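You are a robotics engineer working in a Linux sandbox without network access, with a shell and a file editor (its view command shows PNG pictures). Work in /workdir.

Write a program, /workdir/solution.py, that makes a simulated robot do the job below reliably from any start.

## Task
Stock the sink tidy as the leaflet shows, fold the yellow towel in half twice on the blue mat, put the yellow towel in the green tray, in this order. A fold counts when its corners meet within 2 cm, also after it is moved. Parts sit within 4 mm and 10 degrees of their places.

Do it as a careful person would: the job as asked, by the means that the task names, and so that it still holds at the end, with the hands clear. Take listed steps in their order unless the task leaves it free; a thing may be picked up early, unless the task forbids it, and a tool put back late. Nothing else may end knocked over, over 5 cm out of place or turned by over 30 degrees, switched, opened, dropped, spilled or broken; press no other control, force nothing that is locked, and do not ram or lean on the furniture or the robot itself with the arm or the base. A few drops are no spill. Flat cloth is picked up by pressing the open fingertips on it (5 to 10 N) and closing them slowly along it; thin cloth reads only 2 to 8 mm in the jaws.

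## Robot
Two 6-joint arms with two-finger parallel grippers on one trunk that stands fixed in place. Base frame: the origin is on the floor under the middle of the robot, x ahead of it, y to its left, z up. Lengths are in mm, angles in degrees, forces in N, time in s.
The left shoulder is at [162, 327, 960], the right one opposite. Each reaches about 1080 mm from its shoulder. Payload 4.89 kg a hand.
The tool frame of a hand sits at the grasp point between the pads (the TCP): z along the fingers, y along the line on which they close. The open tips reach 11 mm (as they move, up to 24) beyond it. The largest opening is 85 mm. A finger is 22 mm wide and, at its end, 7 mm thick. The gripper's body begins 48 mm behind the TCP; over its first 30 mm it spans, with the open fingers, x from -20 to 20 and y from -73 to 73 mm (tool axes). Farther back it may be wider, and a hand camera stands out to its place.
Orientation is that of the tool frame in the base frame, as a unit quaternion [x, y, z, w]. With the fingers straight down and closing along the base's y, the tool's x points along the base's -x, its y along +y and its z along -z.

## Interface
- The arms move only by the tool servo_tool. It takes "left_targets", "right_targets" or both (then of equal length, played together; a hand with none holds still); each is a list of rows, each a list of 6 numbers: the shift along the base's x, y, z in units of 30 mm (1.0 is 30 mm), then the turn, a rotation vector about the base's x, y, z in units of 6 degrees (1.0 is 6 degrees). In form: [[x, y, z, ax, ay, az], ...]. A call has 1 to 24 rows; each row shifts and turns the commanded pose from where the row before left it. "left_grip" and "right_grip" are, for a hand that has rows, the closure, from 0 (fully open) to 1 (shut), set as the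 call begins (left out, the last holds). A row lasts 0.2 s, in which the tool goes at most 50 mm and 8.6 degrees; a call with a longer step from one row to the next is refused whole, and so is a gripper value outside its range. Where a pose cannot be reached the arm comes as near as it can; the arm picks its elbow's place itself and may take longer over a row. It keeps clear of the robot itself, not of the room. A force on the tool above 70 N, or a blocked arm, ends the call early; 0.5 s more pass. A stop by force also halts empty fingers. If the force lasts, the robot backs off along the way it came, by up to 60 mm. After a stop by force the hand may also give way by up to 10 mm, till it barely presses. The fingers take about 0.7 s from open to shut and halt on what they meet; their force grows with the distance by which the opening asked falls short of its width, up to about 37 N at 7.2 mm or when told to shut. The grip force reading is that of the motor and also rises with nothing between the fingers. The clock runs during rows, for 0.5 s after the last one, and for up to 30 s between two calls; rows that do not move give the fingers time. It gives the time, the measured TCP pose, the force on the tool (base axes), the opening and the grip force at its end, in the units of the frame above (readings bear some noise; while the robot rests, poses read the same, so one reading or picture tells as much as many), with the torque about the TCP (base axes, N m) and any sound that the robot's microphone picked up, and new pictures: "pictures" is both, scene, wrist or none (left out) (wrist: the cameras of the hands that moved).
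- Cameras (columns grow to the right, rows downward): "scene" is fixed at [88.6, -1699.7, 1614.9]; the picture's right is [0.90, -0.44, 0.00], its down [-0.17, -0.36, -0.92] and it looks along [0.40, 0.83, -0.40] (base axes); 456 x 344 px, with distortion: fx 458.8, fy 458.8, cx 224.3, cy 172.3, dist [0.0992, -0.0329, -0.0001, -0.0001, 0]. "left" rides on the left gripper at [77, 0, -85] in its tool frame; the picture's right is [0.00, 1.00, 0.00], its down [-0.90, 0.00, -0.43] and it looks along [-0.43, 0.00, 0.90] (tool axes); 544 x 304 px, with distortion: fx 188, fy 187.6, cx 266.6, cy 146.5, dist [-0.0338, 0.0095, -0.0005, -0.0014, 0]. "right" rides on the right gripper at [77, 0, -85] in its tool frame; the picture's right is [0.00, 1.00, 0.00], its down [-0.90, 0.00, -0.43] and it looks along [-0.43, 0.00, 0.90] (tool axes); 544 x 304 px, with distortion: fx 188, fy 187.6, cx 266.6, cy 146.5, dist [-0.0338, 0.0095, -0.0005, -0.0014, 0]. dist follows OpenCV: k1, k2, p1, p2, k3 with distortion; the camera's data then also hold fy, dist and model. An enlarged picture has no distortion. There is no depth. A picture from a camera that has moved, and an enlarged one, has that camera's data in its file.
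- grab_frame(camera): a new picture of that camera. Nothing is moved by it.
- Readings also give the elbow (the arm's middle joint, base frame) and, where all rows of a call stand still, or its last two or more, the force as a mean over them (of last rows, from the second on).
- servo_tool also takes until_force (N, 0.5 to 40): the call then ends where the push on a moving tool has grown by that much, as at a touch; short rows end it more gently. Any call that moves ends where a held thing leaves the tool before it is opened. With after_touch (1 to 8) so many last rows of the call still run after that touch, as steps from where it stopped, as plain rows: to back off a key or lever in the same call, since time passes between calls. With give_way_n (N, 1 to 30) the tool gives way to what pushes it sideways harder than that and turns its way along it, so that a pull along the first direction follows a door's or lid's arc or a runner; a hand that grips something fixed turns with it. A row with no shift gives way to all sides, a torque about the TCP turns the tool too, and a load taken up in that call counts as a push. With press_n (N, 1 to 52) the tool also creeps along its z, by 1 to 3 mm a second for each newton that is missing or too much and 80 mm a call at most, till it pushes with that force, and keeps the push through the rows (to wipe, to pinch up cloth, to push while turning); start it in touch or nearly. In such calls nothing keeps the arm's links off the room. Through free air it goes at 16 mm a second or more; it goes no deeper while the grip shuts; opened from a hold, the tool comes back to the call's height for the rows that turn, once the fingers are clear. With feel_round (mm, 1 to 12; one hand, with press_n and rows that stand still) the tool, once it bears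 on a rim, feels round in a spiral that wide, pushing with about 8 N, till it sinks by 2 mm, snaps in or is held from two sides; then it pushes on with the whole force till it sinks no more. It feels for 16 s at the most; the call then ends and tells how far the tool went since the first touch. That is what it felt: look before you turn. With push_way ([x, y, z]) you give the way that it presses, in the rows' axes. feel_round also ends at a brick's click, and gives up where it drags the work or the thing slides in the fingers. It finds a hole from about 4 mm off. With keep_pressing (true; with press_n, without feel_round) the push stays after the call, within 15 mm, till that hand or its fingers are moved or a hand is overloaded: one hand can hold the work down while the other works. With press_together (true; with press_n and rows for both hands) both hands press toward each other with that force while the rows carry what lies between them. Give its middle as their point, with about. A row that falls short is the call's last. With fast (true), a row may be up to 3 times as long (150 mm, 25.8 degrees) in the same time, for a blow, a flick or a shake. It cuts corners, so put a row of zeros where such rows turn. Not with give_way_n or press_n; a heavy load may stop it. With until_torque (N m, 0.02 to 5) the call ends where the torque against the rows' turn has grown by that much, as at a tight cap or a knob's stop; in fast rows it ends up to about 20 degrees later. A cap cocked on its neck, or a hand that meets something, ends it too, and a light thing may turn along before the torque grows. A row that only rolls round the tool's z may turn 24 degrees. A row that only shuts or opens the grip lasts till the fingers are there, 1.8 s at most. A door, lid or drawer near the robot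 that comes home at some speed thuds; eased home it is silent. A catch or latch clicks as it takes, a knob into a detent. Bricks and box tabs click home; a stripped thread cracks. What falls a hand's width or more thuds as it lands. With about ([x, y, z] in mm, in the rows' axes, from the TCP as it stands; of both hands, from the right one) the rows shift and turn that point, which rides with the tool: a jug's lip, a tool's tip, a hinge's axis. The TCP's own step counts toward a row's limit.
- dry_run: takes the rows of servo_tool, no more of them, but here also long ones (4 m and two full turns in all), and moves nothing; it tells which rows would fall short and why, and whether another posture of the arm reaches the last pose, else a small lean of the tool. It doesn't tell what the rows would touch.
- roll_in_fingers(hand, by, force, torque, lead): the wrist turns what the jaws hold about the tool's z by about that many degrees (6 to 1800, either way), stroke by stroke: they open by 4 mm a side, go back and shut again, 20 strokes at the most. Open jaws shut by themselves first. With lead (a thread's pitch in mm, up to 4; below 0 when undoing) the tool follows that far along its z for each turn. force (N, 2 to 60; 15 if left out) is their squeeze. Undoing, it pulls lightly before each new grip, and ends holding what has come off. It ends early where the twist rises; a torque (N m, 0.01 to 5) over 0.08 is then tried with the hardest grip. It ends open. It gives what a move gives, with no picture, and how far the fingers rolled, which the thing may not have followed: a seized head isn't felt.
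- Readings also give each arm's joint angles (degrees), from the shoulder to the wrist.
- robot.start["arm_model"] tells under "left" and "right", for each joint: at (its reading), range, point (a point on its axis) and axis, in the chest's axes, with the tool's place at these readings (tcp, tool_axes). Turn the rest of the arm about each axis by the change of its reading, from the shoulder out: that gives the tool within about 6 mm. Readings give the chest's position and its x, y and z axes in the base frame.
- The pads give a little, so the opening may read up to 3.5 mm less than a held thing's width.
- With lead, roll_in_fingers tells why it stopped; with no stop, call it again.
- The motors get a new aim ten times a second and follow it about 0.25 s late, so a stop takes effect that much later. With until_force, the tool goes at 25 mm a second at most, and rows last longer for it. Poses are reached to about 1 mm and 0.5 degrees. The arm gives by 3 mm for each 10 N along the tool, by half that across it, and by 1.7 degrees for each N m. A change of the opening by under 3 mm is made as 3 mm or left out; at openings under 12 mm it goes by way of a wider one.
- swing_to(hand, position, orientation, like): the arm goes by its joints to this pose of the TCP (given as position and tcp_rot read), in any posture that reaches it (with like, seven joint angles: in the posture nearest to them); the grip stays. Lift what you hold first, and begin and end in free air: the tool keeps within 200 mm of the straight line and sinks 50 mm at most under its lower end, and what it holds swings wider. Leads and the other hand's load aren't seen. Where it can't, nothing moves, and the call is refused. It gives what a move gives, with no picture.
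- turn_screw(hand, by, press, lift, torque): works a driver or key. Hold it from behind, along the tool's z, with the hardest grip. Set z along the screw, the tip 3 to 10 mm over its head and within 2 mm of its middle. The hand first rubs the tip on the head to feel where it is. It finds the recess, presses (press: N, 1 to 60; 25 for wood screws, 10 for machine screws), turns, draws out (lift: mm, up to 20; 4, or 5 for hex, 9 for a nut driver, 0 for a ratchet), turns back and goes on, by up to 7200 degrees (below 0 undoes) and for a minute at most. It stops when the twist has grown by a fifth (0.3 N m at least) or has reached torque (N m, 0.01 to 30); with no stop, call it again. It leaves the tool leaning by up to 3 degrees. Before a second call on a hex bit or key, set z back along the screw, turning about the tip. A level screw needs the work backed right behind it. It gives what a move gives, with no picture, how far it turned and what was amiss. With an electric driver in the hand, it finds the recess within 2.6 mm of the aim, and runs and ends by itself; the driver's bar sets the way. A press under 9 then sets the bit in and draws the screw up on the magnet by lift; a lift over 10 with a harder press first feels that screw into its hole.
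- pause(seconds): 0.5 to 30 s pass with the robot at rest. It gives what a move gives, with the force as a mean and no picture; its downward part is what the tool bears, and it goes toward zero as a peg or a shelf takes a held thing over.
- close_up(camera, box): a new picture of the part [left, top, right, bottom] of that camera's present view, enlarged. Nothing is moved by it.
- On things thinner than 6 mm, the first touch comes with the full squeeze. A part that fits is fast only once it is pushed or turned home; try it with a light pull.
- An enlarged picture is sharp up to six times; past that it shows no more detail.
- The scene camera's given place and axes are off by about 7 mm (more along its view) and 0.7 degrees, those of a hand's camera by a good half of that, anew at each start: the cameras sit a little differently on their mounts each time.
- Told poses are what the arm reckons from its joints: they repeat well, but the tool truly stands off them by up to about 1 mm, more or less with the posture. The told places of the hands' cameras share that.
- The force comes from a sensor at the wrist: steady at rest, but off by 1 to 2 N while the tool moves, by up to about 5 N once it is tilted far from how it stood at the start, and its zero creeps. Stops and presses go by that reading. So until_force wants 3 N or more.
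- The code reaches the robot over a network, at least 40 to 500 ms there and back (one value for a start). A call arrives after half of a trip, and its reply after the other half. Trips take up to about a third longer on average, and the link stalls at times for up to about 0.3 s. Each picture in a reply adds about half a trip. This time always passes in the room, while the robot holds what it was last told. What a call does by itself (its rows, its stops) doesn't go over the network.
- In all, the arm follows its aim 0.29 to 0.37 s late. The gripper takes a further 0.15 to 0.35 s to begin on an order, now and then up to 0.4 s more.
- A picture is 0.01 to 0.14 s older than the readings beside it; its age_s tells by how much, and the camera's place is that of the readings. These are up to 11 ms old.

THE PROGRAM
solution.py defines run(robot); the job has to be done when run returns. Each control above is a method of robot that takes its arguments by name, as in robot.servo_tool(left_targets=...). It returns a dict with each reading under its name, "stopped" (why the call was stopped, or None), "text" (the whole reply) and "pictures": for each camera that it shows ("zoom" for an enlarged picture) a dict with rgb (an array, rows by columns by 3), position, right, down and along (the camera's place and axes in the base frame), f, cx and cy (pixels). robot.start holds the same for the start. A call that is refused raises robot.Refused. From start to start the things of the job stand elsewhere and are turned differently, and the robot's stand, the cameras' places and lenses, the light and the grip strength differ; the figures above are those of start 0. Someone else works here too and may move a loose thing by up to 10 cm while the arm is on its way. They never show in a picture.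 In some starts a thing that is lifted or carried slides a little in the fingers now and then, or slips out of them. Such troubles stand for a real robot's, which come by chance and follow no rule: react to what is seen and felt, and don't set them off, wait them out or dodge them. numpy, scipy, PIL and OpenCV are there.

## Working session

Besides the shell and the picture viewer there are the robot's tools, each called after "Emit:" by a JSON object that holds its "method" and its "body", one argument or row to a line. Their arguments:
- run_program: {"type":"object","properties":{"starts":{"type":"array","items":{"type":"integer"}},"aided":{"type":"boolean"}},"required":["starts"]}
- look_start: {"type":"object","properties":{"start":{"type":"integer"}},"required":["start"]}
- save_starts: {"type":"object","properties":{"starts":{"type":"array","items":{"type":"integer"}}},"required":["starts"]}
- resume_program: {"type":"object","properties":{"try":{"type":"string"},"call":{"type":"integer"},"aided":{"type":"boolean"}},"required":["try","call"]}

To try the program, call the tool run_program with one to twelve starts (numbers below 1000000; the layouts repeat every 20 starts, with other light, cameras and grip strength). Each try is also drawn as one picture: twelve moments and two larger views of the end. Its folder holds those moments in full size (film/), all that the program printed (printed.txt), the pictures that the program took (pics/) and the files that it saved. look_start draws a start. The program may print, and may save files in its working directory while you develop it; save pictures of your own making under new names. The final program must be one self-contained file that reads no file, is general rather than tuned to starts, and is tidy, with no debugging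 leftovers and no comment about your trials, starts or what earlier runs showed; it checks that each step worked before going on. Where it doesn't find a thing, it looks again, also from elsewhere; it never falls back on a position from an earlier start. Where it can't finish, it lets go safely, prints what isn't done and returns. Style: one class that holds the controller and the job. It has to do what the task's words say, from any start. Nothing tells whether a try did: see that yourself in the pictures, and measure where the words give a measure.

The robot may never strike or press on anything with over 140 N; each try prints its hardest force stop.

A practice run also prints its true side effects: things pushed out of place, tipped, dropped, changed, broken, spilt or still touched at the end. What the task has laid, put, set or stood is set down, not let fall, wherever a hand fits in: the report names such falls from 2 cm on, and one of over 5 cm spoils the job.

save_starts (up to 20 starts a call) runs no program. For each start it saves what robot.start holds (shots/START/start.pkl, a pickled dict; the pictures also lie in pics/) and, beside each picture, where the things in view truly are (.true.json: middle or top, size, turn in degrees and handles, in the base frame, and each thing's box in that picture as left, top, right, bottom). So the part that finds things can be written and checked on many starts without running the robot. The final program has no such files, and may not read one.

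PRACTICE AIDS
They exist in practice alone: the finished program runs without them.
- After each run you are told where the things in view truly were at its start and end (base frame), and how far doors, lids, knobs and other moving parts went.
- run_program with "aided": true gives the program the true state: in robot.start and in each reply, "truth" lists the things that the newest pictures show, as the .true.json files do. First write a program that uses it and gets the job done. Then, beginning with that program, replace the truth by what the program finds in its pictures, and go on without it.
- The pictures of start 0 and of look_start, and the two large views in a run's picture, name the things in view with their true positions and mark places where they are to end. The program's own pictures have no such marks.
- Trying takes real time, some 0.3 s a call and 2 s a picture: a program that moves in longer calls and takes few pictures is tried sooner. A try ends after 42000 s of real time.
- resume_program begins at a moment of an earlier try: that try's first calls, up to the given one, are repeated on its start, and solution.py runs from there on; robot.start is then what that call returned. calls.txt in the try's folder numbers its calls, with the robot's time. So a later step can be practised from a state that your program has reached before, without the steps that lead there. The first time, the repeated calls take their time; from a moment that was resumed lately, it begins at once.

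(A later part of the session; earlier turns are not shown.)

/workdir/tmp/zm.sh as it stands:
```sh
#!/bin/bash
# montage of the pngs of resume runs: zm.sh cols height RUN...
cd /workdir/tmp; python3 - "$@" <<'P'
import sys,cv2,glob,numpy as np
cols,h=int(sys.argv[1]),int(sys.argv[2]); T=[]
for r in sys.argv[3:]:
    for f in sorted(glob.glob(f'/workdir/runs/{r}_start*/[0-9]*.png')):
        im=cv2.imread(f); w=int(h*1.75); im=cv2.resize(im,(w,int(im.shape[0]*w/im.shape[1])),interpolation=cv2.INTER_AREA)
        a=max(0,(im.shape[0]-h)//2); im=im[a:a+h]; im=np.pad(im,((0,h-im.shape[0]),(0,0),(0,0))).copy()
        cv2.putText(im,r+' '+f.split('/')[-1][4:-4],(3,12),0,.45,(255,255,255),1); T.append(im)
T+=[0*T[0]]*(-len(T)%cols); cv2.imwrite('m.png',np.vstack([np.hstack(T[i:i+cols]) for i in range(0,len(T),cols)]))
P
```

```bash
cd /workdir; cat src/cloth.py
```

```text
import itertools
from sight import *

WIDTH, LENGTH = 290.0, 392.0
DEPTH = 232.0
# Ways to pinch up cloth: its thickness under the inner finger, and the openings through which the jaws close.
TONGUE = (0.0, (40, 16))
CORNER = (1.1, (38, 27, 16))
SINGLE = (1.1, (42, 29, 16))
DOUBLE = (2.1, (50, 38, 27, 16))
STACK = (4.2, (58, 44, 30, 18))


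class Cloth:
    @staticmethod
    def grid(middle, half, z):
        x, y = np.meshgrid(*(np.arange(-half, half + 1.0) + value for value in middle))
        return np.dstack([x, y, 0 * x + z])

    def top_view(self, picture, middle, half, z=TABLE + 2):
        """The mat about a spot as seen from above, a pixel a millimetre: how surely each point shows the towel,
        shows the bare table, and shows one of the towel's white lines."""
        grid = self.grid(middle, half, z)
        pixels = self.project(picture, grid)
        rgb = self.sample(picture["rgb"].astype(np.float32), pixels)
        red, green, blue = cv2.split(rgb * self.gains[picture["hand"]] + 6)
        clear = self.sample(picture["clear"], pixels) > 0.99
        warmth = (red - blue) / (red + blue)
        yellow = (green > 1.42 * blue) & (red - green < 0.72 * (green - blue)) & (red > 0.9 * green)
        yellow &= (grid[..., :2] - self.origin) @ self.back > 2
        yellow = cv2.morphologyEx(yellow.astype(np.uint8), cv2.MORPH_OPEN, np.ones((3, 3)))
        near = cv2.morphologyEx(yellow, cv2.MORPH_CLOSE, cv2.getStructuringElement(cv2.MORPH_ELLIPSE, (21, 21))) > 0
        towel = clear & ((yellow > 0) | near & ((warmth > 0.02) | (rgb.min(-1) > 235)))
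        full = cv2.dilate(warmth * yellow, np.ones((13, 13)))
        stripe = np.clip(2.5 * (1 - warmth / np.maximum(full, 0.1)) - 0.5, 0, 1) * towel
        return np.dstack([towel, clear & ~towel, stripe]).astype(np.float32)

    def find_corners(self, picture, middle, half):
        """The towel's corners that lie flat and free on the table, best first, as (score, [x, y, first, second]):
        the towel lies anticlockwise from the first edge's bearing to the second's. A true corner is sharp and
        shows a plain square within two white lines."""
        layers = self.top_view(picture, middle, half)
        towel, bare, stripe = cv2.split(cv2.GaussianBlur(layers, (0, 0), 1.0))
        share = cv2.filter2D(layers[..., 0], -1, cv2.getStructuringElement(cv2.MORPH_ELLIPSE, (37, 37)) / 1030)
        run = np.arange(3.0, 32, 2)
        square = np.stack(np.meshgrid(run[1:9], run[1:9]), -1).reshape(-1, 2)

        def mean(layer, points, places):
            places = np.atleast_2d(places)
            edges = self.heading(places[:, 2:]).transpose(1, 2, 0)
            return self.sample(layer, places[:, None, :2] + np.asarray(points) @ edges).mean(1)

        def beside(off):
            return np.c_[run, off + 0 * run], np.c_[off + 0 * run, run]

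        found = []
        grid = np.stack(np.meshgrid(*[np.linspace(-1, 1, 5)] * 4), -1).reshape(-1, 4) * [1, 1, 2.5, 2.5]
        for contour in cv2.findContours(layers[..., 0].astype(np.uint8), cv2.RETR_EXTERNAL, cv2.CHAIN_APPROX_NONE)[0]:
            rim = contour[:, 0]
            shares = share[rim[:, 1], rim[:, 0]]
            lowest = np.min([np.roll(shares, k) for k in range(-8, 9)], 0)
            for k in np.flatnonzero((shares == lowest) & (shares < 0.4) & (len(rim) > 150)):
                inward = self.bearing(rim[(k + 20) % len(rim)] + rim[k - 20] - 2.0 * rim[k])
                place = np.r_[rim[k], inward - 43, inward + 43]
                for span in (5, 2.5, 1.2, 0.6):
                    tries = place + span * grid
                    fits = mean(towel, np.vstack(beside(1.5)), tries) + mean(bare, np.vstack(beside(-1.5)), tries) - 1
                    fits -= np.maximum(np.abs(tries[:, 3] - tries[:, 2] - 86) - 6, 0) / 80
                    place = tries[np.argmax(fits)]
                lines = np.max([[mean(stripe, line, place)[0] for line in beside(off)] for off in range(24, 37)], 0)
                faults = 3 * mean(stripe, square, place) + 1.5 - mean(bare, np.vstack(beside(-8)), place)
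                faults -= mean(towel, [(2, 2), (1.5, 4), (4, 1.5)], place) / 2
                found.append((fits.max() + lines.mean() / 2 + lines.min() / 2 - faults[0], place + [*(middle - half), 0, 0]))
        found.sort(key=lambda corner: -corner[0])
        return [(score, place) for k, (score, place) in enumerate(found)
                if all(np.linalg.norm((place - better)[:2]) > 10 for _, better in found[:k])]

    def look_down(self, hand, middle, reach):
        return self.look(hand, self.ring(TABLE, reach) + [*middle, 0])

    def find_outline(self, hand, middle, reach, z=TABLE + 2):
        """The points of the towel's outline about a spot, as a hand's camera shows it."""
        towel = self.top_view(self.look_down(hand, middle, reach), middle, reach, z)[..., 0]
        contours = cv2.findContours(towel.astype(np.uint8), cv2.RETR_EXTERNAL, cv2.CHAIN_APPROX_NONE)[0]
        if not contours:
            raise Trouble("the towel is not where it was")
        return max(contours, key=cv2.contourArea)[:, 0] + middle - reach

    def tips_of(self, rim, chord):
        """The tips of an outline, sharpest first, as (point, bearing into the cloth, angle)."""
        first, second = (np.degrees(np.arctan2(*(np.roll(rim, step, 0) - rim).T[::-1])) for step in (chord, -chord))
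        angle = (second - first) % 360
        sharp = (angle > 24) & (angle < 122) & (angle == np.min([np.roll(angle, k) for k in range(-10, 11)], 0))
        tips = []
        for k in np.flatnonzero(sharp & (len(rim) > 4 * chord)):
            close, inward = np.roll(rim, 8 - k, 0)[:17], first[k] + angle[k] / 2
            tips.append((close[np.argmin(close @ self.heading(inward))], inward, angle[k]))
        return sorted(tips, key=lambda tip: tip[2])

    def find_tip(self, hand, near, way, reach=40, chord=22):
        """The tip of the towel, within reach of a spot, that points along `way` and sticks out farthest, or None."""
        tips = [tip for tip in self.tips_of(self.find_outline(hand, near, reach + 35), chord)
                if np.linalg.norm(tip[0] - near) < reach and self.unit(way) @ self.heading(tip[1]) < -0.5]
        return max(tips, key=lambda tip: tip[0] @ way, default=None)

    def look_over(self, hand, middle, height):
        self.park(OTHER[hand])
        self.view(hand, middle, height, self.near_turn(self.bearing(self.aside), 0, 180))

    def find_tray(self, hand):
        """Sights the green tray from above."""
        middle = self.blocks["green tray"][0]
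        self.look_over(hand, middle, 280)
        picture = self.look(hand)
        filled = self.tint(picture, ["green", "moss"])
        green = np.min([self.sample(filled, self.project(picture, self.grid(middle, 300, TABLE + z))) for z in (10, 28)], 0)
        box = self.patch(green > 0.5, self.grid(middle, 300, 0), 20000)
        if box is None:
            raise Trouble("the green tray was not found")
        self.blocks["green tray"] = (*box, TABLE + 28)

    @staticmethod
    def near_turn(angle, near, period=360):
        return near + (angle - near + period / 2) % period - period / 2

    def spot(self, depth, across=0.0):
        """A point of the mat: so far behind its front edge, and so far to the left of the free lane's middle."""
        return self.origin + depth * self.back + (self.lane + across) * self.aside

    def find_lane(self):
        """Chooses the strip of the mat to work on: clear of the trays, and near both arms."""
        self.lane, lanes = 0.0, np.arange(-330, 331, 5.0)
        strip = np.array([[*self.spot(depth, across), 0] for depth in range(0, 301, 25) for across in np.linspace(-145, 145, 7)])
        strips = strip + lanes[:, None, None] * np.r_[self.aside, 0]
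        away = np.linalg.norm(strips.mean(1)[:, :2] - (600, -80), axis=1)
        self.lane = lanes[np.argmin(away / 5 - np.minimum(self.distance(strips).min(1), 30))]

    def over(self, depth, across, height, yaw, lean=(0.0, 0.0)):
        return self.pose(self.spot(depth, across), TABLE + height, yaw, lean), None

    @staticmethod
    def tilt(thickness, gap):
        """The roll at which one finger stands on cloth so thick, and the other on the mat."""
        return np.degrees(np.arcsin(thickness / (gap + 7)))

    def pinch_poses(self, grips, kind, flip):
        """The poses at which pinches begin, pitched as far as it takes to keep all their stages in reach."""
        (thickness, gaps), wishes, rolls = kind, {}, {}
        first = self.tilt(thickness, gaps[0])
        for hand, (point, inward, yaw) in grips.items():
            rolls[hand] = first if inward @ (point - [60, 420 * SIDE[hand]]) > 0 else self.tilt(thickness, gaps[-1]) + 2
            wishes[hand] = self.pose(point + inward * gaps[0] / 2, TABLE + 1, yaw, inward * rolls[hand]), self.heading(yaw)
        poses = self.fit(wishes, gaps[0], flip)
        for hand, q in poses.items():
            pitch = q[4:] @ wishes[hand][1]
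            q += np.r_[wishes[hand][1] * np.clip(pitch / 1.5, -8, 8), 11 * abs(np.sin(np.radians(pitch))), 0, (first - rolls[hand]) * grips[hand][1]]
        return poses

    def load(self, hand):
        return np.r_[self.state[hand + "_ft_force"], self.state[hand + "_wrist_torque"]]

    def pinch(self, grips, kind):
        """Pinches up cloth for {hand: (where the outer finger sets down, the way to the inner one, yaw)}. The inner
        finger pins the layers while the outer one slides on the mat and arches them; the torque tells whether
        both bear. Returns whether each hand holds cloth."""
        def imbalance(hand):
            (x, y), load = grips[hand][1], self.load(hand) - free[hand]
            lever = (1000 * load[3:5] @ [y, -x] - TIP * load[:2] @ [x, y]) / max(load[2], 3)
            return np.clip(lever / (self.state[hand + "_finger_gap"] / 2 + 3.5), -1, 1) - 0.2

        def stroke(gap, shift, rolls):
            count, order = max(1, int(shift / 2.5)), {}
            for hand, (_, (x, y), _) in grips.items():
                row = np.r_[np.array([x, y, 0]) * (shift - TIP * np.radians(rolls(hand))) / 30, np.array([y, -x, 0]) * rolls(hand) / 6]
                order.update({hand + "_targets": [(row / count).tolist()] * count + STILL * 2, hand + "_grip": 1 - gap / 85})
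            self.must(self.servo(press_n=10, **order)["stopped"])

        (thickness, gaps), poses = kind, self.pinch_poses(grips, kind, False)
        for hand in sorted(poses, key=lambda hand: np.linalg.norm((self.where(hand) - poses[hand])[:2])):
            self.travel(hand, poses[hand] + [0, 0, 50, 0, 0, 0], gaps[0], TABLE + 80)
        self.must(self.move({hand: [q + [0, 0, 18, 0, 0, 0]] for hand, q in poses.items()}, step=18, rest=2))
        free = {hand: self.load(hand) for hand in grips}
        self.must(self.move({hand: [q + [0, 0, 6, 0, 0, 0], q] for hand, q in poses.items()}, step=18))
        grips = {**grips, **vars(self).pop("waiting", {})}
        free = {hand: free.get(hand, self.load(hand)) for hand in grips}
        stroke(gaps[0], 0, lambda hand: self.tilt(thickness, gaps[0]) - self.where(hand)[4:] @ grips[hand][1])
        for _ in range(5):
            if all(abs(imbalance(hand)) < 0.35 and self.load(hand)[2] - free[hand][2] > 6 for hand in grips):
                break
            stroke(gaps[0], 0, lambda hand: imbalance(hand) * (0.3 + abs(imbalance(hand)) / 2))
        for before, gap in zip(gaps, gaps[1:]):
            stroke(gap, ((before - gap) / 2 + 5 * (gap == gaps[-1])) * (thickness > 0),
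                   lambda hand: self.tilt(thickness, gap) - self.tilt(thickness, before) + imbalance(hand) / 2)
        stroke(0, 0, lambda hand: 2)
        self.move({hand: [self.where(hand) + [0, 0, 4, 0, 0, 0]] for hand in grips}, gap=0, rest=2)
        return self.holds(grips, 1.0)

    def holds(self, hands, least=0.5):
        return all(self.state[hand + "_finger_gap"] > least for hand in hands)

    def let_go(self, hands, opening=32, way=(0, 0)):
        self.jaws(hands, opening, rows=2)
        now = {hand: self.where(hand) for hand in hands}
        self.move({hand: [q + [*np.multiply(way, 5), 28, 0, 0, 0], self.options(hand, q + [*np.multiply(way, 15), 90, 0, 0, 0])[0][0]]
                   for hand, q in now.items()}, step=22)

    def hover(self, grips, kind, flip=False):
        """Brings the hands above their grips, to look from close by. Returns their yaws."""
        opening = kind[1][0]
        poses = self.fit({hand: (q + [0, 0, 80, 0, 0, 0], None) for hand, q in self.pinch_poses(grips, kind, flip).items()}, opening)
        for hand in sorted(poses, key=lambda hand: np.linalg.norm((self.where(hand) - poses[hand])[:2])):
            self.travel(hand, poses[hand], opening)
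        return {hand: q[3] for hand, q in poses.items()}

    def glide(self, poses, way, path, **options):
        """Moves the hands together through places (ahead along `way`, up) counted from these poses."""
        self.must(self.follow([{hand: (q + [*way * ahead, up, 0, 0, 0], None) for hand, q in poses.items()} for ahead, up in path], **options))
        if not self.holds(poses):
            raise Trouble("the towel slipped out of the fingers")

    def azimuth(self, hand, point):
        """The yaw at which the wrist is in the middle of its range."""
        return self.bearing(point[:2] - [60, 420 * SIDE[hand]]) + 8 * SIDE[hand]

    def corner_grip(self, hand, corner, final):
        """The grip on a flat corner after which the edge in the jaws' line points to the mat's front once the
        hand's yaw is `final`."""
        second, arm = (corner[2] + corner[3]) / 2 + 45, corner[:2] - [60, 420 * SIDE[hand]]
        skew = np.clip(self.near_turn(self.bearing(arm) + 90 - second, 0, 180), -15, 15) * np.clip(np.linalg.norm(arm) / 50 - 18, 0, 1)
        inward = self.heading(second + skew)
        yaw = self.near_turn(final + second + skew - self.bearing(-self.back), self.azimuth(hand, corner))
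        return {hand: (corner[:2] + (12 + skew / 3) * self.heading(corner[2]) - (4 + abs(skew) / 5) * inward, inward, yaw)}

    def take_first(self, hand, corner, final, also={}):
        """Pinches a flat corner of the lying towel."""
        def grip(corner):
            return self.corner_grip(hand, corner, final)

        def best(middle, half, picture):
            return next((place for score, place in self.find_corners(picture, middle, half)
                         if score > 0.7 and abs(grip(place)[hand][2] - self.azimuth(hand, place)) < 170), None)

        for _ in range(5):
            self.hover(grip(corner), CORNER)
            seen = best(corner[:2], 70, self.look_down(hand, corner[:2], 75))
            if seen is None:
                self.follow([{hand: (self.where(hand) + [0, 0, 130, 0, 0, 0], None)}], rest=1)
                corner = best(corner[:2], 190, self.look_down(hand, corner[:2], 190))
                if corner is None:
                    break
< truncated lines 252-273 >
...))]
        self.must(self.move({hand: [goal + [0, 0, 60, 0, 0, 0]]}, gap=16 if V["press"] else 38))
        self.must(self.move({hand: [goal + [0, 0, 15, 0, 0, 0], goal + [0, 0, V["press"], 0, 0, 0]]}, step=16))
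        if V["press"]:
            inward = -self.left_of(way)
            self.move({hand: [goal + [*inward * 11, 0, 0, 0, 0]]}, step=4, gap=38, rest=1)
            self.waiting = {hand: (None, inward, yaw)}
        return yaw + self.near_turn(self.bearing(self.back) - axis, 0) + V["turn"]

    def take_tip(self, hand):
        """Pinches the tip that sticks out to the right of the trailing towel. Returns the yaw that turns its long
        edge towards the back, or None."""
        def grip(point, inward, _):
            turn = self.near_turn(self.bearing(self.back) + 35 - inward, 0)
            yaw = self.near_turn(inward + 90, self.azimuth(hand, point) - turn / 2, 180)
            return {hand: (point - 3 * self.heading(inward), self.heading(inward), yaw)}, yaw + turn

        tip = self.find_tip(hand, self.spot(112, -70), -self.aside - self.back / 5, 82)
        if tip is None:
            return None
        self.hover(grip(*tip)[0], CORNER)
        tip = self.find_tip(hand, tip[0], -self.heading(tip[1]), 25)
        if tip is not None and self.pinch(grip(*tip)[0], CORNER):
            return grip(*tip)[1]
        self.let_go([hand], 36)

    def take_second(self, far, near, final):
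        """Trails the towel from its held corner, turned differently each time, till the other corner of the long
        edge lies free. Takes that, and pulls the edge taut. Returns the span and the yaw of the second hand."""
        watch = self.near_turn(self.bearing(self.aside), 0, 180)
        aside = self.over(-90, 220, 260, watch)
        away = -20 * SIDE[far] * np.array([0.0, 1.0]) * abs(self.back[0])
        self.follow([{far: (self.where(far) + [0, 0, 80, 0, 0, 0], None)}])
        for turn in (130, 155, 105, 170, 130, 90):
            yaw = final - turn
            self.follow([{far: self.over(170, 0, 380, (yaw + self.where(far)[3]) / 2), near: aside},
                         {far: self.over(55, 0, 495, yaw), near: aside}], rest=4)
            if not self.holds([far]):
                raise Trouble("the towel slipped out of the fingers")
            self.follow([{far: self.over(depth, 0, height, yaw), near: aside} for depth, height in ((55, 440), (90, 395), (165, 320))]
                        + [{far: self.over(275, 0, 230, yaw, away), near: self.over(60, -20, 200, watch)}], step=34, rest=1)
            second = self.take_tip(near)
            if second is not None:
                self.follow([{far: (self.where(far), None), near: (self.where(near) + [0, 0, 50, 0, 0, 0], None)},
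                             {far: (self.where(far), None), near: self.over(DEPTH - 250, 0, 200, second)},
                             {far: self.over(DEPTH, 0, 330, final), near: self.over(DEPTH - 300, 0, 330, second)}], step=36, rest=2)
                span = self.stretch(near, -105 * self.back)
                if 315 < span < 398:
                    return span, second
                self.jaws([near], 36, rows=2)
        raise Trouble("the second corner of the towel was not found")

    def stretch(self, hand, shift):
        """Parts the hands till the edge between them is taut. Returns how far apart they are."""
        self.move({hand: [self.where(hand) + [*shift, 0, 0, 0, 0]]}, step=4.4, until_force=3.5)
        return np.linalg.norm((self.where("left") - self.where("right"))[:2]) * self.holds(HANDS)

    def lay(self, ends, way, length):
        """Lays down cloth that hangs so far from the hands: they move along `way` to their poses `ends`, so that it
        trails flat behind them."""
        start = -length - 16
        self.glide(ends, way, [(start, length + 45)], step=30, rest=1)
        self.glide(ends, way, [(start, length + 25), (start + 3, length + 8), (start + 0.2 * length, 0.93 * length + 2),
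                               (start + 0.62 * length, 0.58 * length + 3), (-11, 26), (0, 12)], step=12 + length / 14)

    def spread_out(self):
        """Lays the towel out flat towards the robot, with one end over the table's front edge."""
        far = "left" if self.back[1] > 0.5 else "right"
        near = OTHER[far]
        final = self.near_turn(self.bearing(self.aside), 85 - 20 * SIDE[far], 180)
        middle, front = self.spot(200), -50 - 100 * abs(self.back[0])
        self.look_over(near, middle, 300)
        self.calibrate(near)
        corners = self.find_corners(self.look_down(near, middle, 280), middle, 290)
        if not corners:
            raise Trouble("no corner of the towel was seen")
        best = corners[0][1]
        tips = [tip for tip in self.tips_of(self.find_outline(near, middle, 280), 30) if np.linalg.norm(tip[0] - best[:2]) > 100 and tip[2] > 40]
        other = self.options(far, self.pose(best, TABLE, self.corner_grip(far, best, final)[far][2]))[0][0]
        second = self.straddle(near, tips[0], other) if tips else None
        if second is None:
            raise Trouble("no second tip")
        self.take_first(far, best, final)
        if not self.variant["press"]:
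            self.jaws([near], 0)

        def abreast(depth, span, height):
            return {far: self.over(depth, -span / 2, height, final), near: self.over(depth, span / 2, height, second)}

        self.follow([{hand: (self.where(hand) + [0, 0, 70, 0, 0, 0], None) for hand in HANDS}, abreast(220, 225, 270),
                     abreast(front + 388, 242, 420)], step=36, rest=1)
        span = self.stretch(near, 60 * self.aside)
        if not 246 < span < 300:
            raise Trouble("not the short edge")
        self.lay({hand: q for hand, (q, _) in abreast(front, span - 8, 0).items()}, -self.back, 372)
        self.let_go(HANDS, way=-self.back)

    @staticmethod
    def left_of(way):
        return np.array([-way[1], way[0]])

    def find_end(self, hand, near, way, side, reach):
        """The corner near a spot where the towel's edges that face `way` and `side` meet, and how far the outline
        strays from a square corner there. None if the towel is not there."""
        axes = np.array([way, side])
        rim = (self.find_outline(hand, near, reach + 60) - near) @ axes.T
        rim = rim[np.abs(rim).max(1) < reach + 55]
        tip = rim[np.argmax(rim.sum(1))] if len(rim) else np.full(2, np.inf)
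        runs = [rim[(np.abs(tip[1 - k] - rim[:, 1 - k] - 33) < 19) & (rim[:, k] > tip[k] - 28), k] for k in (0, 1)]
        if np.abs(tip).max() > reach or min(map(len, runs)) < 12:
            return None
        corner = np.array([np.median(run) for run in runs])
        return near + corner @ axes, max(np.linalg.norm(corner - tip), *(np.ptp(np.percentile(run, [10, 90])) for run in runs))

    def sight_ends(self, ends, way, reach=40, flaw=np.inf):
        """Has each hand's camera find its end {hand: point} of an edge that faces `way`. None if one is amiss."""
        middle, _, out = self.facing(ends, way)
        seen = {hand: self.find_end(hand, point, out, self.unit(point - middle), reach) for hand, point in ends.items()}
        return {hand: end[0] for hand, end in seen.items()} if all(end and end[1] < flaw for end in seen.values()) else None

    def facing(self, ends, way):
        """The middle of an edge, its length, and the way that it faces."""
        across = self.left_of(self.unit(ends["left"] - ends["right"]))
        return sum(ends.values()) / 2, np.linalg.norm(ends["left"] - ends["right"]), across * np.sign(across @ way)

    def find_edges(self, way, width):
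        """Sights the lying towel from above. Returns the ends {hand: point} of its edge that faces `way`, which
        must be about so wide, and of the opposite one."""
        self.look_over("right", self.spot(170), 260)
        rim = self.find_outline("right", self.spot(170), 240)
        side = self.left_of(way) * np.sign(self.left_of(way) @ [-1, 1])
        edges = [{hand: rim[np.argmax(rim @ (out + SIDE[hand] * side))] for hand in HANDS} for out in (way, -way)]
        if abs(self.facing(edges[0], way)[1] - width) > 70:
            raise Trouble("the towel does not lie flat")
        return edges

    def take_edge(self, ends, way, kind, margins, width=0):
        """Pinches the towel's edge that faces `way`, each hand so far from its end. Returns how far inside the edge
        the jaws hold it, and a function that gives the hands' poses on the mat at another, opposite edge."""
        def grips(yaws):
            middle, _, out = self.facing(ends, way)
            return {hand: (point + 5 * out + margins[hand] * self.unit(middle - point), -out,
                           self.near_turn(self.bearing(out) + 90, yaws[hand], 180)) for hand, point in ends.items()}

        def place(target):
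            goal, _, faces = self.facing(target, -out)
            turn = self.near_turn(self.bearing(-faces) - self.bearing(out), 0)
            sides = {hand: (q[:2] - middle) @ self.left_of(out) for hand, q in now.items()}
            return {hand: self.pose(goal + self.left_of(-faces) * (sides[hand] + np.sign(sides[hand]) * slack / 2), TABLE, q[3] + turn,
                                    self.heading(q[3] + turn) * (q[4:] @ self.heading(q[3]))) for hand, q in now.items()}, faces

        for _ in range(3):
            yaws = self.hover(grips(dict.fromkeys(HANDS, 0)), kind, flip=True)
            ends = self.sight_ends(ends, way)
            if not ends:
                break
            if self.pinch(grips(yaws), kind):
                (middle, length, out), now = self.facing(ends, way), {hand: self.where(hand) for hand in HANDS}
                slack = max(width - length, 1)
                return kind[1][0] - 8, place
            self.let_go(HANDS, way=way)
        raise Trouble("the towel's edge was not gripped at both ends")

    def land(self, poses, way, inset):
        """Brings the held edge down on the one that faces `way`, lets go, and strokes its curl out flat."""
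        self.glide(poses, way, [(-inset - 8, 27), (-inset, 13)], step=16, rest=1)
        self.jaws(HANDS, 28)
        self.must(self.follow([{hand: (q + [*way * (ahead - inset), up, 0, 0, 0], None) for hand, q in poses.items()}
                               for ahead, up in ((30, 13), (40, 50), (40, 90))], step=15))

    def fold_once(self):
        """Lifts the towel by its back edge, which draws the other one up on the mat, and turns the held edge over
        onto that."""
        held = self.find_edges(self.back, WIDTH)[0]
        inset, place = self.take_edge(held, self.back, SINGLE, dict.fromkeys(HANDS, self.variant["margin"]), WIDTH)
        tail = {hand: self.spot(40, np.sign((held[hand] - held[OTHER[hand]]) @ self.aside) * WIDTH / 2) for hand in HANDS}
        poses, way = place(tail)
        start = (sum(self.where(hand) - poses[hand] for hand in HANDS) / 2)[:2] @ way
        self.glide(poses, way, [(start - 8, 45), (-237, 190), (-232, 170), (-157, 105), (-90, 55)], step=24, rest=1)
        ends = self.sight_ends(tail, way, 60)
        if not ends:
            raise Trouble("the towel's lower half did not lie flat")
        self.land(*place(ends), inset)

    def fold_twice(self):
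        """Turns the left half of the doubled towel over onto the right half."""
        for margin in (self.variant["hem"], 30, 55):
            side = self.variant["side"] * self.aside
            held, far = self.find_edges(side, LENGTH / 2)
            front = min(HANDS, key=lambda hand: held[hand] @ self.back)
            inset, place = self.take_edge(held, side, DOUBLE, {front: margin, OTHER[front]: 20})
            (poses, way), start = place(far), {hand: self.where(hand) for hand in HANDS}
            radius = WIDTH / 2 - inset
            arc = [(ahead * radius - WIDTH / 2, up * radius) for ahead, up in ((-0.8, 0.42), (-0.45, 0.72), (0.15, 0.8), (0.62, 0.52))]
            self.glide(poses, way, arc[:2], step=22)
            if ((self.find_outline(front, held[front] + 60 * way, 110) - held[front]) @ way).min() > self.variant["left"]:
                self.glide(poses, way, arc[2:], step=24, rest=1)
                return self.land(*place(self.sight_ends(far, way, 25, 15) or far), inset)
            self.glide(start, way, [(15, 35), (-8, 8)], step=16)
            self.let_go(HANDS, way=-way)
        raise Trouble("the towel's lower layer did not come along")

    def plan_carry(self):
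        """The hand that carries the towel, the bearing of the folded towel's diagonal in the tray, and where the
        hand lets go."""
        middle, angle = self.blocks["green tray"][:2]
        plans = []
        for hand, turn, skew, shift in itertools.product(HANDS, (0, 180), (0, -8, 8), (0, -12, 12)):
            diagonal = self.near_turn(angle, self.bearing(self.back), 180) + 36.5 * self.variant["side"] + turn + skew
            poses = [self.pose(middle + self.heading(diagonal) * (ahead + shift), TABLE + z, self.near_turn(diagonal - 90, 0, 180))
                     for ahead, z in ((120, 215), (-80, 45))]
            cost = sum(self.options(hand, q)[1][0] for q in poses) + turn / 12 + 2 * abs(skew) + abs(shift)
            plans.append((cost, hand, diagonal, tuple(poses[1][:2])))
        return min(plans)[1:]

    def put_in_tray(self):
        """Pinches the four corners together and lays the hanging towel into the green tray."""
        self.find_tray(self.plan_carry()[0])
        hand, diagonal, end = self.plan_carry()
        side = self.variant["side"]
        self.look_over(hand, self.spot(140, -70 * side), 220)
        rim = self.find_outline(hand, self.spot(140, -70 * side), 190)
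        corner, closed = (rim[pick(rim @ (self.back + side * self.aside))] for pick in (np.argmin, np.argmax))
        inward = self.unit(closed - corner)
        turn = self.near_turn(diagonal - self.bearing(inward), 0)
        yaw = self.near_turn(self.bearing(inward) - 90, self.azimuth(hand, corner) - turn / 2, 180)
        self.hover({hand: (corner - 3 * inward, inward, yaw)}, STACK)
        rim = self.find_outline(hand, corner, 70)
        corner = rim[rim @ inward < (rim @ inward).min() + 6].mean(0)
        if not self.pinch({hand: (corner - 7 * inward, inward, yaw)}, STACK):
            raise Trouble("the towel's corners were not gripped")
        self.glide({hand: self.pose(self.where(hand), TABLE, yaw)}, inward, [(10, 55), (45, 150), (100, 260)], step=26)
        self.blocks["green tray"] = (*self.blocks["green tray"][:3], FOOT)
        self.lay({hand: self.pose(end, FOOT + 4, yaw + turn)}, -self.heading(diagonal), 190)
        self.let_go([hand], 44, -self.heading(diagonal))
        self.look_over(hand, self.blocks["green tray"][0], 250)
        self.find_outline(hand, self.blocks["green tray"][0], 200, FOOT + 4)

    def fold_towel(self):
        self.find_lane()
        self.spread_out()
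        self.fold_once()
        self.fold_twice()
        self.put_in_tray()
```

```bash
cd /workdir; cat src/motion.py; cat dev5.py
```

```text
import numpy as np
from scipy.spatial.transform import Rotation as Rot

HANDS = ("left", "right")
SIDE = {"left": 1, "right": -1}
OTHER = {"left": "right", "right": "left"}
TABLE = 740.0
TIP = 24.0
DOWN = Rot.from_quat([0, 1, 0, 0])
STILL = [[0.0] * 6]
UP = np.array([0.0, 0.0, 1.0])


class Trouble(Exception):
    """A step did not go as planned."""


class Motion:
    # A pose is [x, y, z, yaw, lean x, lean y]: the place of the shut fingertips, the turn of the hand about
    # the vertical, and the angles by which the fingers point away from straight down.

    @staticmethod
    def heading(angle):
        return np.array([np.cos(np.radians(angle)), np.sin(np.radians(angle))])

    @staticmethod
    def bearing(v):
        return float(np.degrees(np.arctan2(v[1], v[0])))

    @staticmethod
    def unit(v):
        return np.asarray(v, float) / np.linalg.norm(v)

    @staticmethod
    def pose(xy, z, yaw=0.0, lean=(0.0, 0.0)):
        return np.array([xy[0], xy[1], z, yaw, lean[0], lean[1]], float)

    @staticmethod
    def rotation(q):
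        q = np.asarray(q)
        zero = np.zeros_like(q[..., 3])
        lean = Rot.from_rotvec(np.stack([q[..., 5], -q[..., 4], zero], -1), degrees=True)
        return lean * Rot.from_rotvec(np.stack([zero, zero, q[..., 3]], -1), degrees=True) * DOWN

    def where(self, hand):
        rot = Rot.from_quat(self.state[hand + "_tcp_rot"])
        z = rot.apply(UP)
        lean = z[:2] / max(1e-9, np.hypot(*z[:2])) * np.degrees(np.arccos(np.clip(-z[2], -1, 1)))
        yaw = (self.rotation([0, 0, 0, 0, *lean]) * DOWN.inv()).inv() * rot * DOWN.inv()
        joints = self.state[hand + "_joint angles"]
        rough = (joints[6] - joints[0]) * SIDE[hand]
        yaw = rough + (yaw.as_rotvec(degrees=True)[2] - rough + 180) % 360 - 180
        return np.r_[self.state[hand + "_position"] + TIP * z, yaw, lean]

    def arm(self, hand, poses, gap):
        """Balls (centres, radii) that cover the arm at each pose, and how far it is from full stretch."""
        poses = np.atleast_2d(poses)
        axes = self.rotation(poses).as_matrix()
        z, side = axes[:, :, 2], SIDE[hand]
        tcp = poses[:, :3] - TIP * z
        base = np.array([60.0, 420.0 * side, 960.0])
        wrist = tcp - 242 * z
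        reach = np.maximum(np.hypot(*(wrist - base)[:, :2].T), 140)
        turn = np.arctan2(*(wrist - base)[:, 1::-1].T) + side * np.arcsin(134 / reach)
        ahead = np.c_[np.cos(turn), np.sin(turn), 0 * turn]
        across = np.cross(UP, ahead)
        inward = -side * across
        link = np.cross(z, across)
        link /= np.linalg.norm(link, axis=1)[:, None]
        joint = wrist - 100 * link - 134 * inward
        span = np.linalg.norm(joint - base, axis=1)
        along = (joint - base) / span[:, None]
        short = np.clip(span, 60, 816)
        part = (425 ** 2 - 392 ** 2 + short ** 2) / (2 * short)
        elbow = base + along * part[:, None] + np.cross(along, across) * np.sqrt(np.maximum(425 ** 2 - part ** 2, 0))[:, None]
        half = gap / 2
        body = [(0, s * y, back, r) for s in (1, -1) for y, back, r in
                ((half + 5, 5, 12), (half + 9, -20, 14), (half * 0.55 + 28, -52, 21), (32, -80, 21))]
        body += [(0, 0, -85, 34), (0, 0, -120, 40), (0, 0, -160, 42), (0, 0, -200, 42), (0, 0, -242, 44),
                 (0, 0, -265, 42), (77, 0, -95, 27), (50, 0, -115, 22)]
        body = np.array(body, float)
        balls = [tcp[:, None] + np.einsum("nij,kj->nki", axes, body[:, :3])]
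        radii = list(body[:, 3])
        for start, end, count, radius in ((wrist - 120 * link, wrist - 40 * link, 3, 43),
                                          (joint - 15 * inward, joint + 90 * inward, 3, 43),
                                          (joint, elbow, 9, 44), (elbow, elbow + 140 * inward, 3, 62),
                                          (elbow + 138 * inward, base + 138 * inward, 7, 56)):
            balls.append(start[:, None] + (end - start)[:, None] * np.linspace(0, 1, count)[:, None])
            radii += [radius] * count
        twist = np.abs(poses[:, 3] - np.degrees(turn))
        return np.concatenate(balls, 1), np.array(radii), np.minimum(817 - span, 3 * (175 - twist))

    def room(self, hand, poses, gap):
        """The least distance, at each pose, of the arm from the room's things, and from the end of its reach."""
        balls, radii, slack = self.arm(hand, poses, gap)
        balls, radii = balls[:, :-10], radii[:-10]
        free = (balls[:, :, 2] - radii - TABLE)[:, [2, 3, *range(6, len(radii))]].min(1)
        return np.minimum(free, (self.distance(balls) - radii).min(1)), slack

    def distance(self, points):
        """How far points are from the things on the table."""
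        least = np.full(points.shape[:-1], 999.0)
        for centre, angle, size, top in self.blocks.values():
            c, s = self.heading(angle)
            d = points[..., :2] - centre
            out = np.stack([np.abs(d @ [c, s]) - size[0] / 2, np.abs(d @ [-s, c]) - size[1] / 2, points[..., 2] - top], -1)
            least = np.minimum(least, np.linalg.norm(np.maximum(out, 0), axis=-1) + np.minimum(out.max(-1), 0))
        return least

    def apart(self, left, right, gap):
        """The least distance between the arms for each pair of poses."""
        a, radii, _ = self.arm("left", left, gap)
        b = self.arm("right", right, gap)[0]
        square = (a * a).sum(-1)[:, :, None] + (b * b).sum(-1)[:, None] - 2 * a @ b.transpose(0, 2, 1)
        return (np.sqrt(np.maximum(square, 0)) - radii[:, None] - radii).min((1, 2))

    def servo(self, **order):
        self.state.update(self.robot.servo_tool(**order))
        return self.state

    def spread(self, ways, step, turn=8.2):
        """The poses, row by row, that lead the hands through their waypoints together."""
        rows = {hand: [self.where(hand)] for hand in ways}
        for goals in zip(*ways.values()):
            count = 1.0
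            for hand, goal in zip(ways, goals):
                fine = np.linspace(rows[hand][-1], goal, 9)
                rots = self.rotation(fine)
                shifts = np.linalg.norm(np.diff(fine[:, :3] - TIP * rots.apply(UP), axis=0), axis=1)
                angles = np.degrees((rots[1:] * rots[:-1].inv()).magnitude())
                count = max(count, 8 * shifts.max() / step, 8 * angles.max() / turn)
            count = int(np.ceil(count))
            for hand, goal in zip(ways, goals):
                rows[hand] += list(np.linspace(rows[hand][-1], goal, count + 1)[1:])
        return {hand: np.array(poses) for hand, poses in rows.items()}

    def move(self, ways, step=46, gap=None, rest=0, **options):
        """Leads each hand through its waypoints. Returns why the move was stopped, or None. It goes on where the
        robot only takes something to have left the fingers: the opening tells that better."""
        plan = self.spread(ways, step)
        while True:
            count = len(plan[next(iter(ways))]) - 1
            size = int(np.ceil((count + rest) / np.ceil((count + rest) / 24)))
            order = {} if gap is None else {hand + "_grip": max(0.0, 1 - gap / 85) for hand in ways}
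            for hand, poses in plan.items():
                rots = self.rotation(poses)
                shifts = np.diff(poses[:, :3] - TIP * rots.apply(UP), axis=0) / 30
                turns = (rots[1:] * rots[:-1].inv()).as_rotvec(degrees=True) / 6
                order[hand + "_targets"] = (np.c_[shifts, turns].tolist() + STILL * rest)[:size]
            stopped = self.servo(**order, **options)["stopped"]
            if stopped and "left the tool" in stopped:
                row = np.argmin(sum(np.linalg.norm(poses[:size + 1] - self.where(hand), axis=1) for hand, poses in plan.items()))
                plan = self.spread({hand: poses[min(row + 1, count):] for hand, poses in plan.items()}, step + 1)
            elif stopped:
                return stopped
            elif size < count:
                plan = {hand: poses[size:] for hand, poses in plan.items()}
            else:
                return "fell short" if max(np.linalg.norm((self.where(hand) - ways[hand][-1])[:3]) for hand in ways) > 15 else None

    def options(self, hand, q, way=None, gap=0.0, flip=False):
        """The best poses, with their costs, that lean a pose along `way` or turn it by half turns till it is in
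        reach and clear."""
        outward = self.unit(q[:2] - [60, 420 * SIDE[hand]])
        way = outward if way is None else way
        lean, turn = (a.ravel() for a in np.meshgrid(np.arange(-36.0, 64, 4), np.arange(-360, 361, 180) if flip else 0))
        poses = q + np.c_[np.zeros((len(lean), 3)), turn, np.outer(lean, way)]
        free, slack = self.room(hand, poses, gap)
        cost = np.abs(lean) + 4 * np.maximum(0, 13 - slack) + 4 * np.maximum(0, 14 - free)
        cost += flip * (np.abs(poses[:, 3]) + np.abs(poses[:, 3] - self.where(hand)[3])) / 30
        poses[:, :2] -= np.outer(np.clip(6 - slack, 0, 40), outward)
        best = np.argsort(cost)[:12 + 12 * flip]
        return poses[best], cost[best]

    def fit(self, wishes, gap=0.0, flip=False):
        """For {hand: (pose, way to lean)}: the best poses that also keep the arms apart."""
        (left, first), (right, second) = (self.options(hand, *wishes[hand], gap, flip) if hand in wishes else
                                          (self.where(hand)[None], np.zeros(1)) for hand in HANDS)
        i, j = np.indices((len(left), len(right))).reshape(2, -1)
        k = np.argmin(first[i] + second[j] + 2 * np.maximum(0, [[10], [22]] - self.apart(left[i], right[j], gap)).sum(0))
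        return {hand: q for hand, q in zip(HANDS, (left[i[k]], right[j[k]])) if hand in wishes}

    def follow(self, wishes, **options):
        """Moves through a list of wishes as fit takes them."""
        steps = [self.fit(wish, options.get("gap") or 0.0) for wish in wishes]
        return self.move({hand: [step[hand] for step in steps] for hand in steps[0]}, **options)

    def travel(self, hand, goal, gap, least=0.0):
        """Takes an empty hand to a pose: over the things on the table, clear of the other arm and no lower than `least`."""
        now, other = self.where(hand), self.where(OTHER[hand])
        home = self.unit([60, 420 * SIDE[hand]] - (now + goal)[:2] / 2)
        bow = np.outer([0, 0.8, 1, 0.8, 0], [*home, 0, 0, 0, 0])
        plans = []
        for rise, wide in sorted(np.ndindex(10, 3), key=sum):
            z = max(least, min(now[2], goal[2])) + 35 * rise
            for ends in ([max(z, now[2]), max(z, goal[2])], [z, z]):
                over = np.linspace(np.r_[now[:2], ends[0], now[3:]], np.r_[goal[:2], ends[1], goal[3:]], 5) + 90 * wide * bow
                over = [q if slack > 8 else self.options(hand, q, None, gap)[0][0] for q, slack in zip(over, self.arm(hand, over, gap)[2])]
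                way = np.array([now, *over, goal])
                poses = np.linspace(way[:-1], way[1:], 4, axis=1).reshape(-1, 6)
                free, slack = self.room(hand, poses[4:-4], gap)
                pair = (poses, other[None]) if hand == "left" else (other[None], poses)
                fault = max(0, 12 - free.min()) + max(0, 10 - self.apart(*pair, gap)[1:-1].min()) + max(0, 2 - slack.min())
                plans.append((40 * fault + np.linalg.norm(np.diff(way[:, :3], axis=0), axis=1).sum(), way))
            if min(cost for cost, _ in plans) < np.abs(goal - now)[:3].sum() + 70 * (rise + wide):
                break
        way = min(plans, key=lambda plan: plan[0])[1]
        bends = np.abs(np.diff(way, 2, axis=0)).max(1) > 1e-6
        way = [q for q, before, bend in zip(way[1:], way, [*bends, True]) if bend and np.abs(q - before).max() > 1]
        self.must(self.move({hand: way or [goal]}, gap=gap, rest=1))

    @staticmethod
    def must(stopped):
        if stopped and "left the tool" not in stopped:
            raise Trouble("a move ended early: " + stopped)

    def park(self, hand):
        """Takes an empty hand out of the way."""
        self.travel(hand, self.pose((430, 470 * SIDE[hand]), 1090), self.state[hand + "_finger_gap"])

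    def jaws(self, hands, gap, rows=1):
        order = {hand + "_targets": STILL * rows for hand in hands}
        self.servo(**order, **{hand + "_grip": max(0.0, 1 - gap / 85) for hand in hands})
"""logging harness: uses truth only for printing"""
import sys; sys.path[:0]=['/workdir','/workdir/src']
from tidy import *
import pickle,traceback
I=lambda a: np.round(a).astype(int).tolist()
R1=lambda a: np.round(a,1).tolist()
NM=dict(zip(PARTS,('small dish soap bottle','wooden palm brush','black sink stopper','blue scouring block','pink soap bar')))
class Spy:
    def __init__(s,robot,job): s.r=robot; s.job=job; s.start=robot.start; s.Refused=robot.Refused
    def __getattr__(s,k):
        def f(**a):
            r=getattr(s.r,k)(**a); s.job.calls+=1
            for t in r.get('truth') or []: s.job.T[t['name']]=t
            if r.get('truth') is not None and r.get('pictures'): s.job.truth=r['truth']
            if k=='servo_tool' and (r['stopped'] or 'feel_round' in a or 'sound' in r['text'] or 'reach' in r['text']):
                s.job.say('   !',r['t'],(r['stopped'] or '')[:70],[l[:200] for l in r['text'].split('\n') if not l.startswith(('left_','right_','t:','chest','left joints','right joints','stopped'))][:4])
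            return r
        return f
class Log:
    def setup(s,robot):
        s.calls=0; s.T={}; s.k=0; s.truth=None; s.log=open('log.txt','w'); s.robot=Spy(robot,s); s.state=dict(robot.start); s.blocks={}; s.parts={}; s.mounts={h:(np.zeros(4),-1) for h in HANDS}; s.gains={h:np.ones(3,np.float32) for h in HANDS}
    def say(s,*a): print(*a,file=s.log,flush=True)
    def look(s,hand,points=None,raw=False):
        p=super().look(hand,points,raw); s.k+=1; who=sys._getframe(1).f_code.co_name
        f=sys._getframe(1)
        while who in('close_look','look_down','find_outline','find_tip','sight_ends','find_end','<dictcomp>'): f=f.f_back; who=f.f_code.co_name
        name=f'{s.k:03d}_{who}{hand[0]}'; p['name']=name
        pickle.dump({'pic':p,'state':{k:v for k,v in s.state.items() if k not in('pictures','arm_model')},'truth':s.truth,'me':{k:v for k,v in vars(s).items() if k in('back','aside','origin','blocks','tidy','parts','lane','gains','mounts')}},open(name+'.pkl','wb'))
        s.say(' pic',name,'call',s.calls); return p
    def move(s,ways,step=46,gap=None,**k):
        P=s.spread(ways,step); n=len(next(iter(P.values()))); g=gap if gap is not None else 30
        w=[(h[0],I([x.min() for x in s.room(h,P[h],g)])) for h in P]; ap=s.apart(*[P[h] if h in P else np.repeat(s.where(h)[None],n,0) for h in HANDS],g).min()
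        r=super().move(ways,step,gap,**k); e=R1([np.linalg.norm((s.where(h)-ways[h][-1])[:3]) for h in ways])
        s.say('  mv',sys._getframe(1).f_code.co_name,s.state['t'],{h[0]:I(ways[h][-1]) for h in ways},w,'ap',round(ap),'err',e,'gap',[s.state[h+'_finger_gap'] for h in HANDS],(r or '')[:40])
        return r
    def err(s,name,place,add=0):
        t=s.T.get(name)
        if t is None or place is None: return place if place is None else I(place)
        d=place[:2]-t['centre'][:2]; a=s.heading(s.T['white sink tidy']['yaw']+90) if 'white sink tidy' in s.T else np.array([1,0])
        return R1([d@a,d@[-a[1],a[0]],(place[2]-t['yaw']-90+90)%180-90])
    def find_part(s,picture,name,near,reach,foot=FOOT):
        r=super().find_part(picture,name,near,reach,foot); s.say('   part',name,s.err(NM[name],r),'score',round(float(s.sc),2),round(float(s.ct),2)); return r
    def find_tidy(s,*a):
        r=super().find_tidy(*a); s.say('   tidy',s.err('white sink tidy',r),'score',round(float(s.sc),2),round(float(s.ct),2)); return r
    def see_socket(s,name,picture):
        try: super().see_socket(name,picture)
        finally:
            t=s.T.get('white sink tidy'); a=s.heading(t['yaw']+90); d=s.socket(name)[:2]-t['centre'][:2]
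            s.say('   socket',name,R1([d@a-PARTS[name][5],d@[-a[1],a[0]],(s.tidy[2]-t['yaw'])%180-90]),round(float(s.ct),2))
    def search(s,*a):
        r=super().search(*a); s.sc=r[1]; return r
    def survey(s):
        super().survey(); s.say('survey back',np.round(s.back,3),'origin',I(s.origin),{k:(I(v[0]),round(v[1]),I(v[2])) for k,v in s.blocks.items() if isinstance(k,str)},'')
    def take(s,name,hand):
        r=super().take(name,hand); s.say('TOOK',name,r,s.state[hand+'_finger_gap'],s.state[hand+'_grasp_force']); return r
    def jaws(s,hands,gap,rows=1):
        super().jaws(hands,gap,rows); s.say('  jaws',gap,[(s.state[h+'_finger_gap'],s.state[h+'_grasp_force']) for h in hands])
    def bias(s):
        s.nb=getattr(s,'nb',0)+1; b=3*s.heading(s.nb*100); s.say('BIAS',R1(b)); return np.r_[b,0,0,0,0]
    def seated(s,name,hand):
        r=super().seated(name,hand); t=s.T.get(NM[name]); w=s.T.get('white sink tidy')
        if t and w:
            a=s.heading(w['yaw']+90); d=np.array(t['centre'][:2])-w['centre'][:2]; s.say('SEATED',name,r,R1([d@a-PARTS[name][5],d@[-a[1],a[0]]]),t['foot_top_z'],t['tilt'],'t',s.state['t'])
        return r
    def snap(s,*a):
        r=super().snap(*a); s.ct=r[1]; return r
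    def calibrate(s,hand):
        super().calibrate(hand); s.say('   mount',hand,R1(s.mounts[hand][0]),round(float(s.mounts[hand][1]),2),round(float(s.ct),2))
```

Emit:
{"method": "resume_program", "body": {
  "try": "046_start256",
  "call": 66,
  "aided": true
}}

```text
start 256: the program ran to its end; ended at 129 s after 23 calls; force stops 0; side effects: kit towel is still touched; picture: runs/047_start256/film.png
truly, at the start (base frame, mm): white sink tidy middle [842.0, 25.0, 762.0], turned -79.0 degrees; small dish soap bottle middle [950.0, 138.0, 808.0], turned -79.0 degrees; wooden palm brush middle [873.0, 124.0, 775.0], turned 101.0 degrees; black sink stopper middle [801.0, 110.0, 760.0], turned 101.0 degrees; blue scouring block middle [740.0, 99.0, 765.0], turned -79.0 degrees; pink soap bar middle [686.0, 89.0, 764.0], turned -79.0 degrees; yellow towel middle [837.0, -277.0, 760.0], its own corners [[784.0, -205.0, 743.0], [948.0, -194.0, 742.0], [913.0, -283.0, 767.0], [742.0, -361.0, 741.0]], 25% lying open; linen tray top [815.0, -530.0, 744.0], turned -87.0 degrees
truly, at the end (base frame, mm): white sink tidy middle [842.0, 25.0, 762.0], turned -79.0 degrees; small dish soap bottle middle [950.0, 138.0, 808.0], turned -79.0 degrees; wooden palm brush middle [873.0, 124.0, 775.0], turned 101.0 degrees; black sink stopper middle [801.0, 110.0, 760.0], turned 101.0 degrees; blue scouring block middle [740.0, 99.0, 765.0], turned -79.0 degrees; pink soap bar middle [686.0, 89.0, 764.0], turned -79.0 degrees; yellow towel middle [720.0, -217.0, 747.0], its own corners [[633.0, -120.0, 787.0], [627.0, -366.0, 744.0], [620.0, -357.0, 749.0], [634.0, -116.0, 792.0]], 47% lying open; blue mat top [860.0, -265.0, 740.0], turned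 -90.0 degrees; linen tray top [815.0, -530.0, 744.0], turned -87.0 degrees; small brown tray middle [832.0, 74.0, 746.0], turned -79.0 degrees; green tray middle [815.0, -530.0, 754.0], turned -87.0 degrees
truly, parts that move: brown pizza box left lid wing turns from 90 (shut) to 0 (open) degrees: 0 at the start, 0 to 0 on the way, 0 at the end; brown pizza box lid turns from 90 (shut) to 0 (open) degrees: 0 at the start, 0 to 0 on the way, 0 at the end; brown pizza box right lid wing turns from 90 (shut) to 0 (open) degrees: 0 at the start, 0 to 0 on the way, 0 at the end
down [(0, [3.2, 150.8, 0.0]), (3, [5.2, 157.8, 0.0])] 50.4 0.5 -0.3
g44 [(0, [4.2, 152.8, 3.0]), (3, [6.2, 154.8, 3.0])] 45.4 1.5 -0.1
g38 [(0, [5.2, 146.8, 7.0]), (3, [7.2, 149.8, 4.0])] 37.1 2.7 0.1
g27 [(0, [13.2, 141.8, 13.0]), (3, [13.2, 145.8, 11.0])] 27.7 3.5 -0.2
g16 [(0, [12.1, 122.8, 10.0]), (3, [14.1, 125.8, 15.0])] 15.5 4.1 0.4
g0 [(0, [13.1, 117.8, 11.0]), (3, [13.1, 120.8, 16.0])] 6.5 4.1 -0.9
up [(0, [12.0, 106.8, 46.0]), (3, [13.0, 110.8, 51.0])] 3.6 38.9 -1.2
```

```bash
cd /workdir; bash tmp/zm.sh 3 250 047
```

```text
(no output)
```

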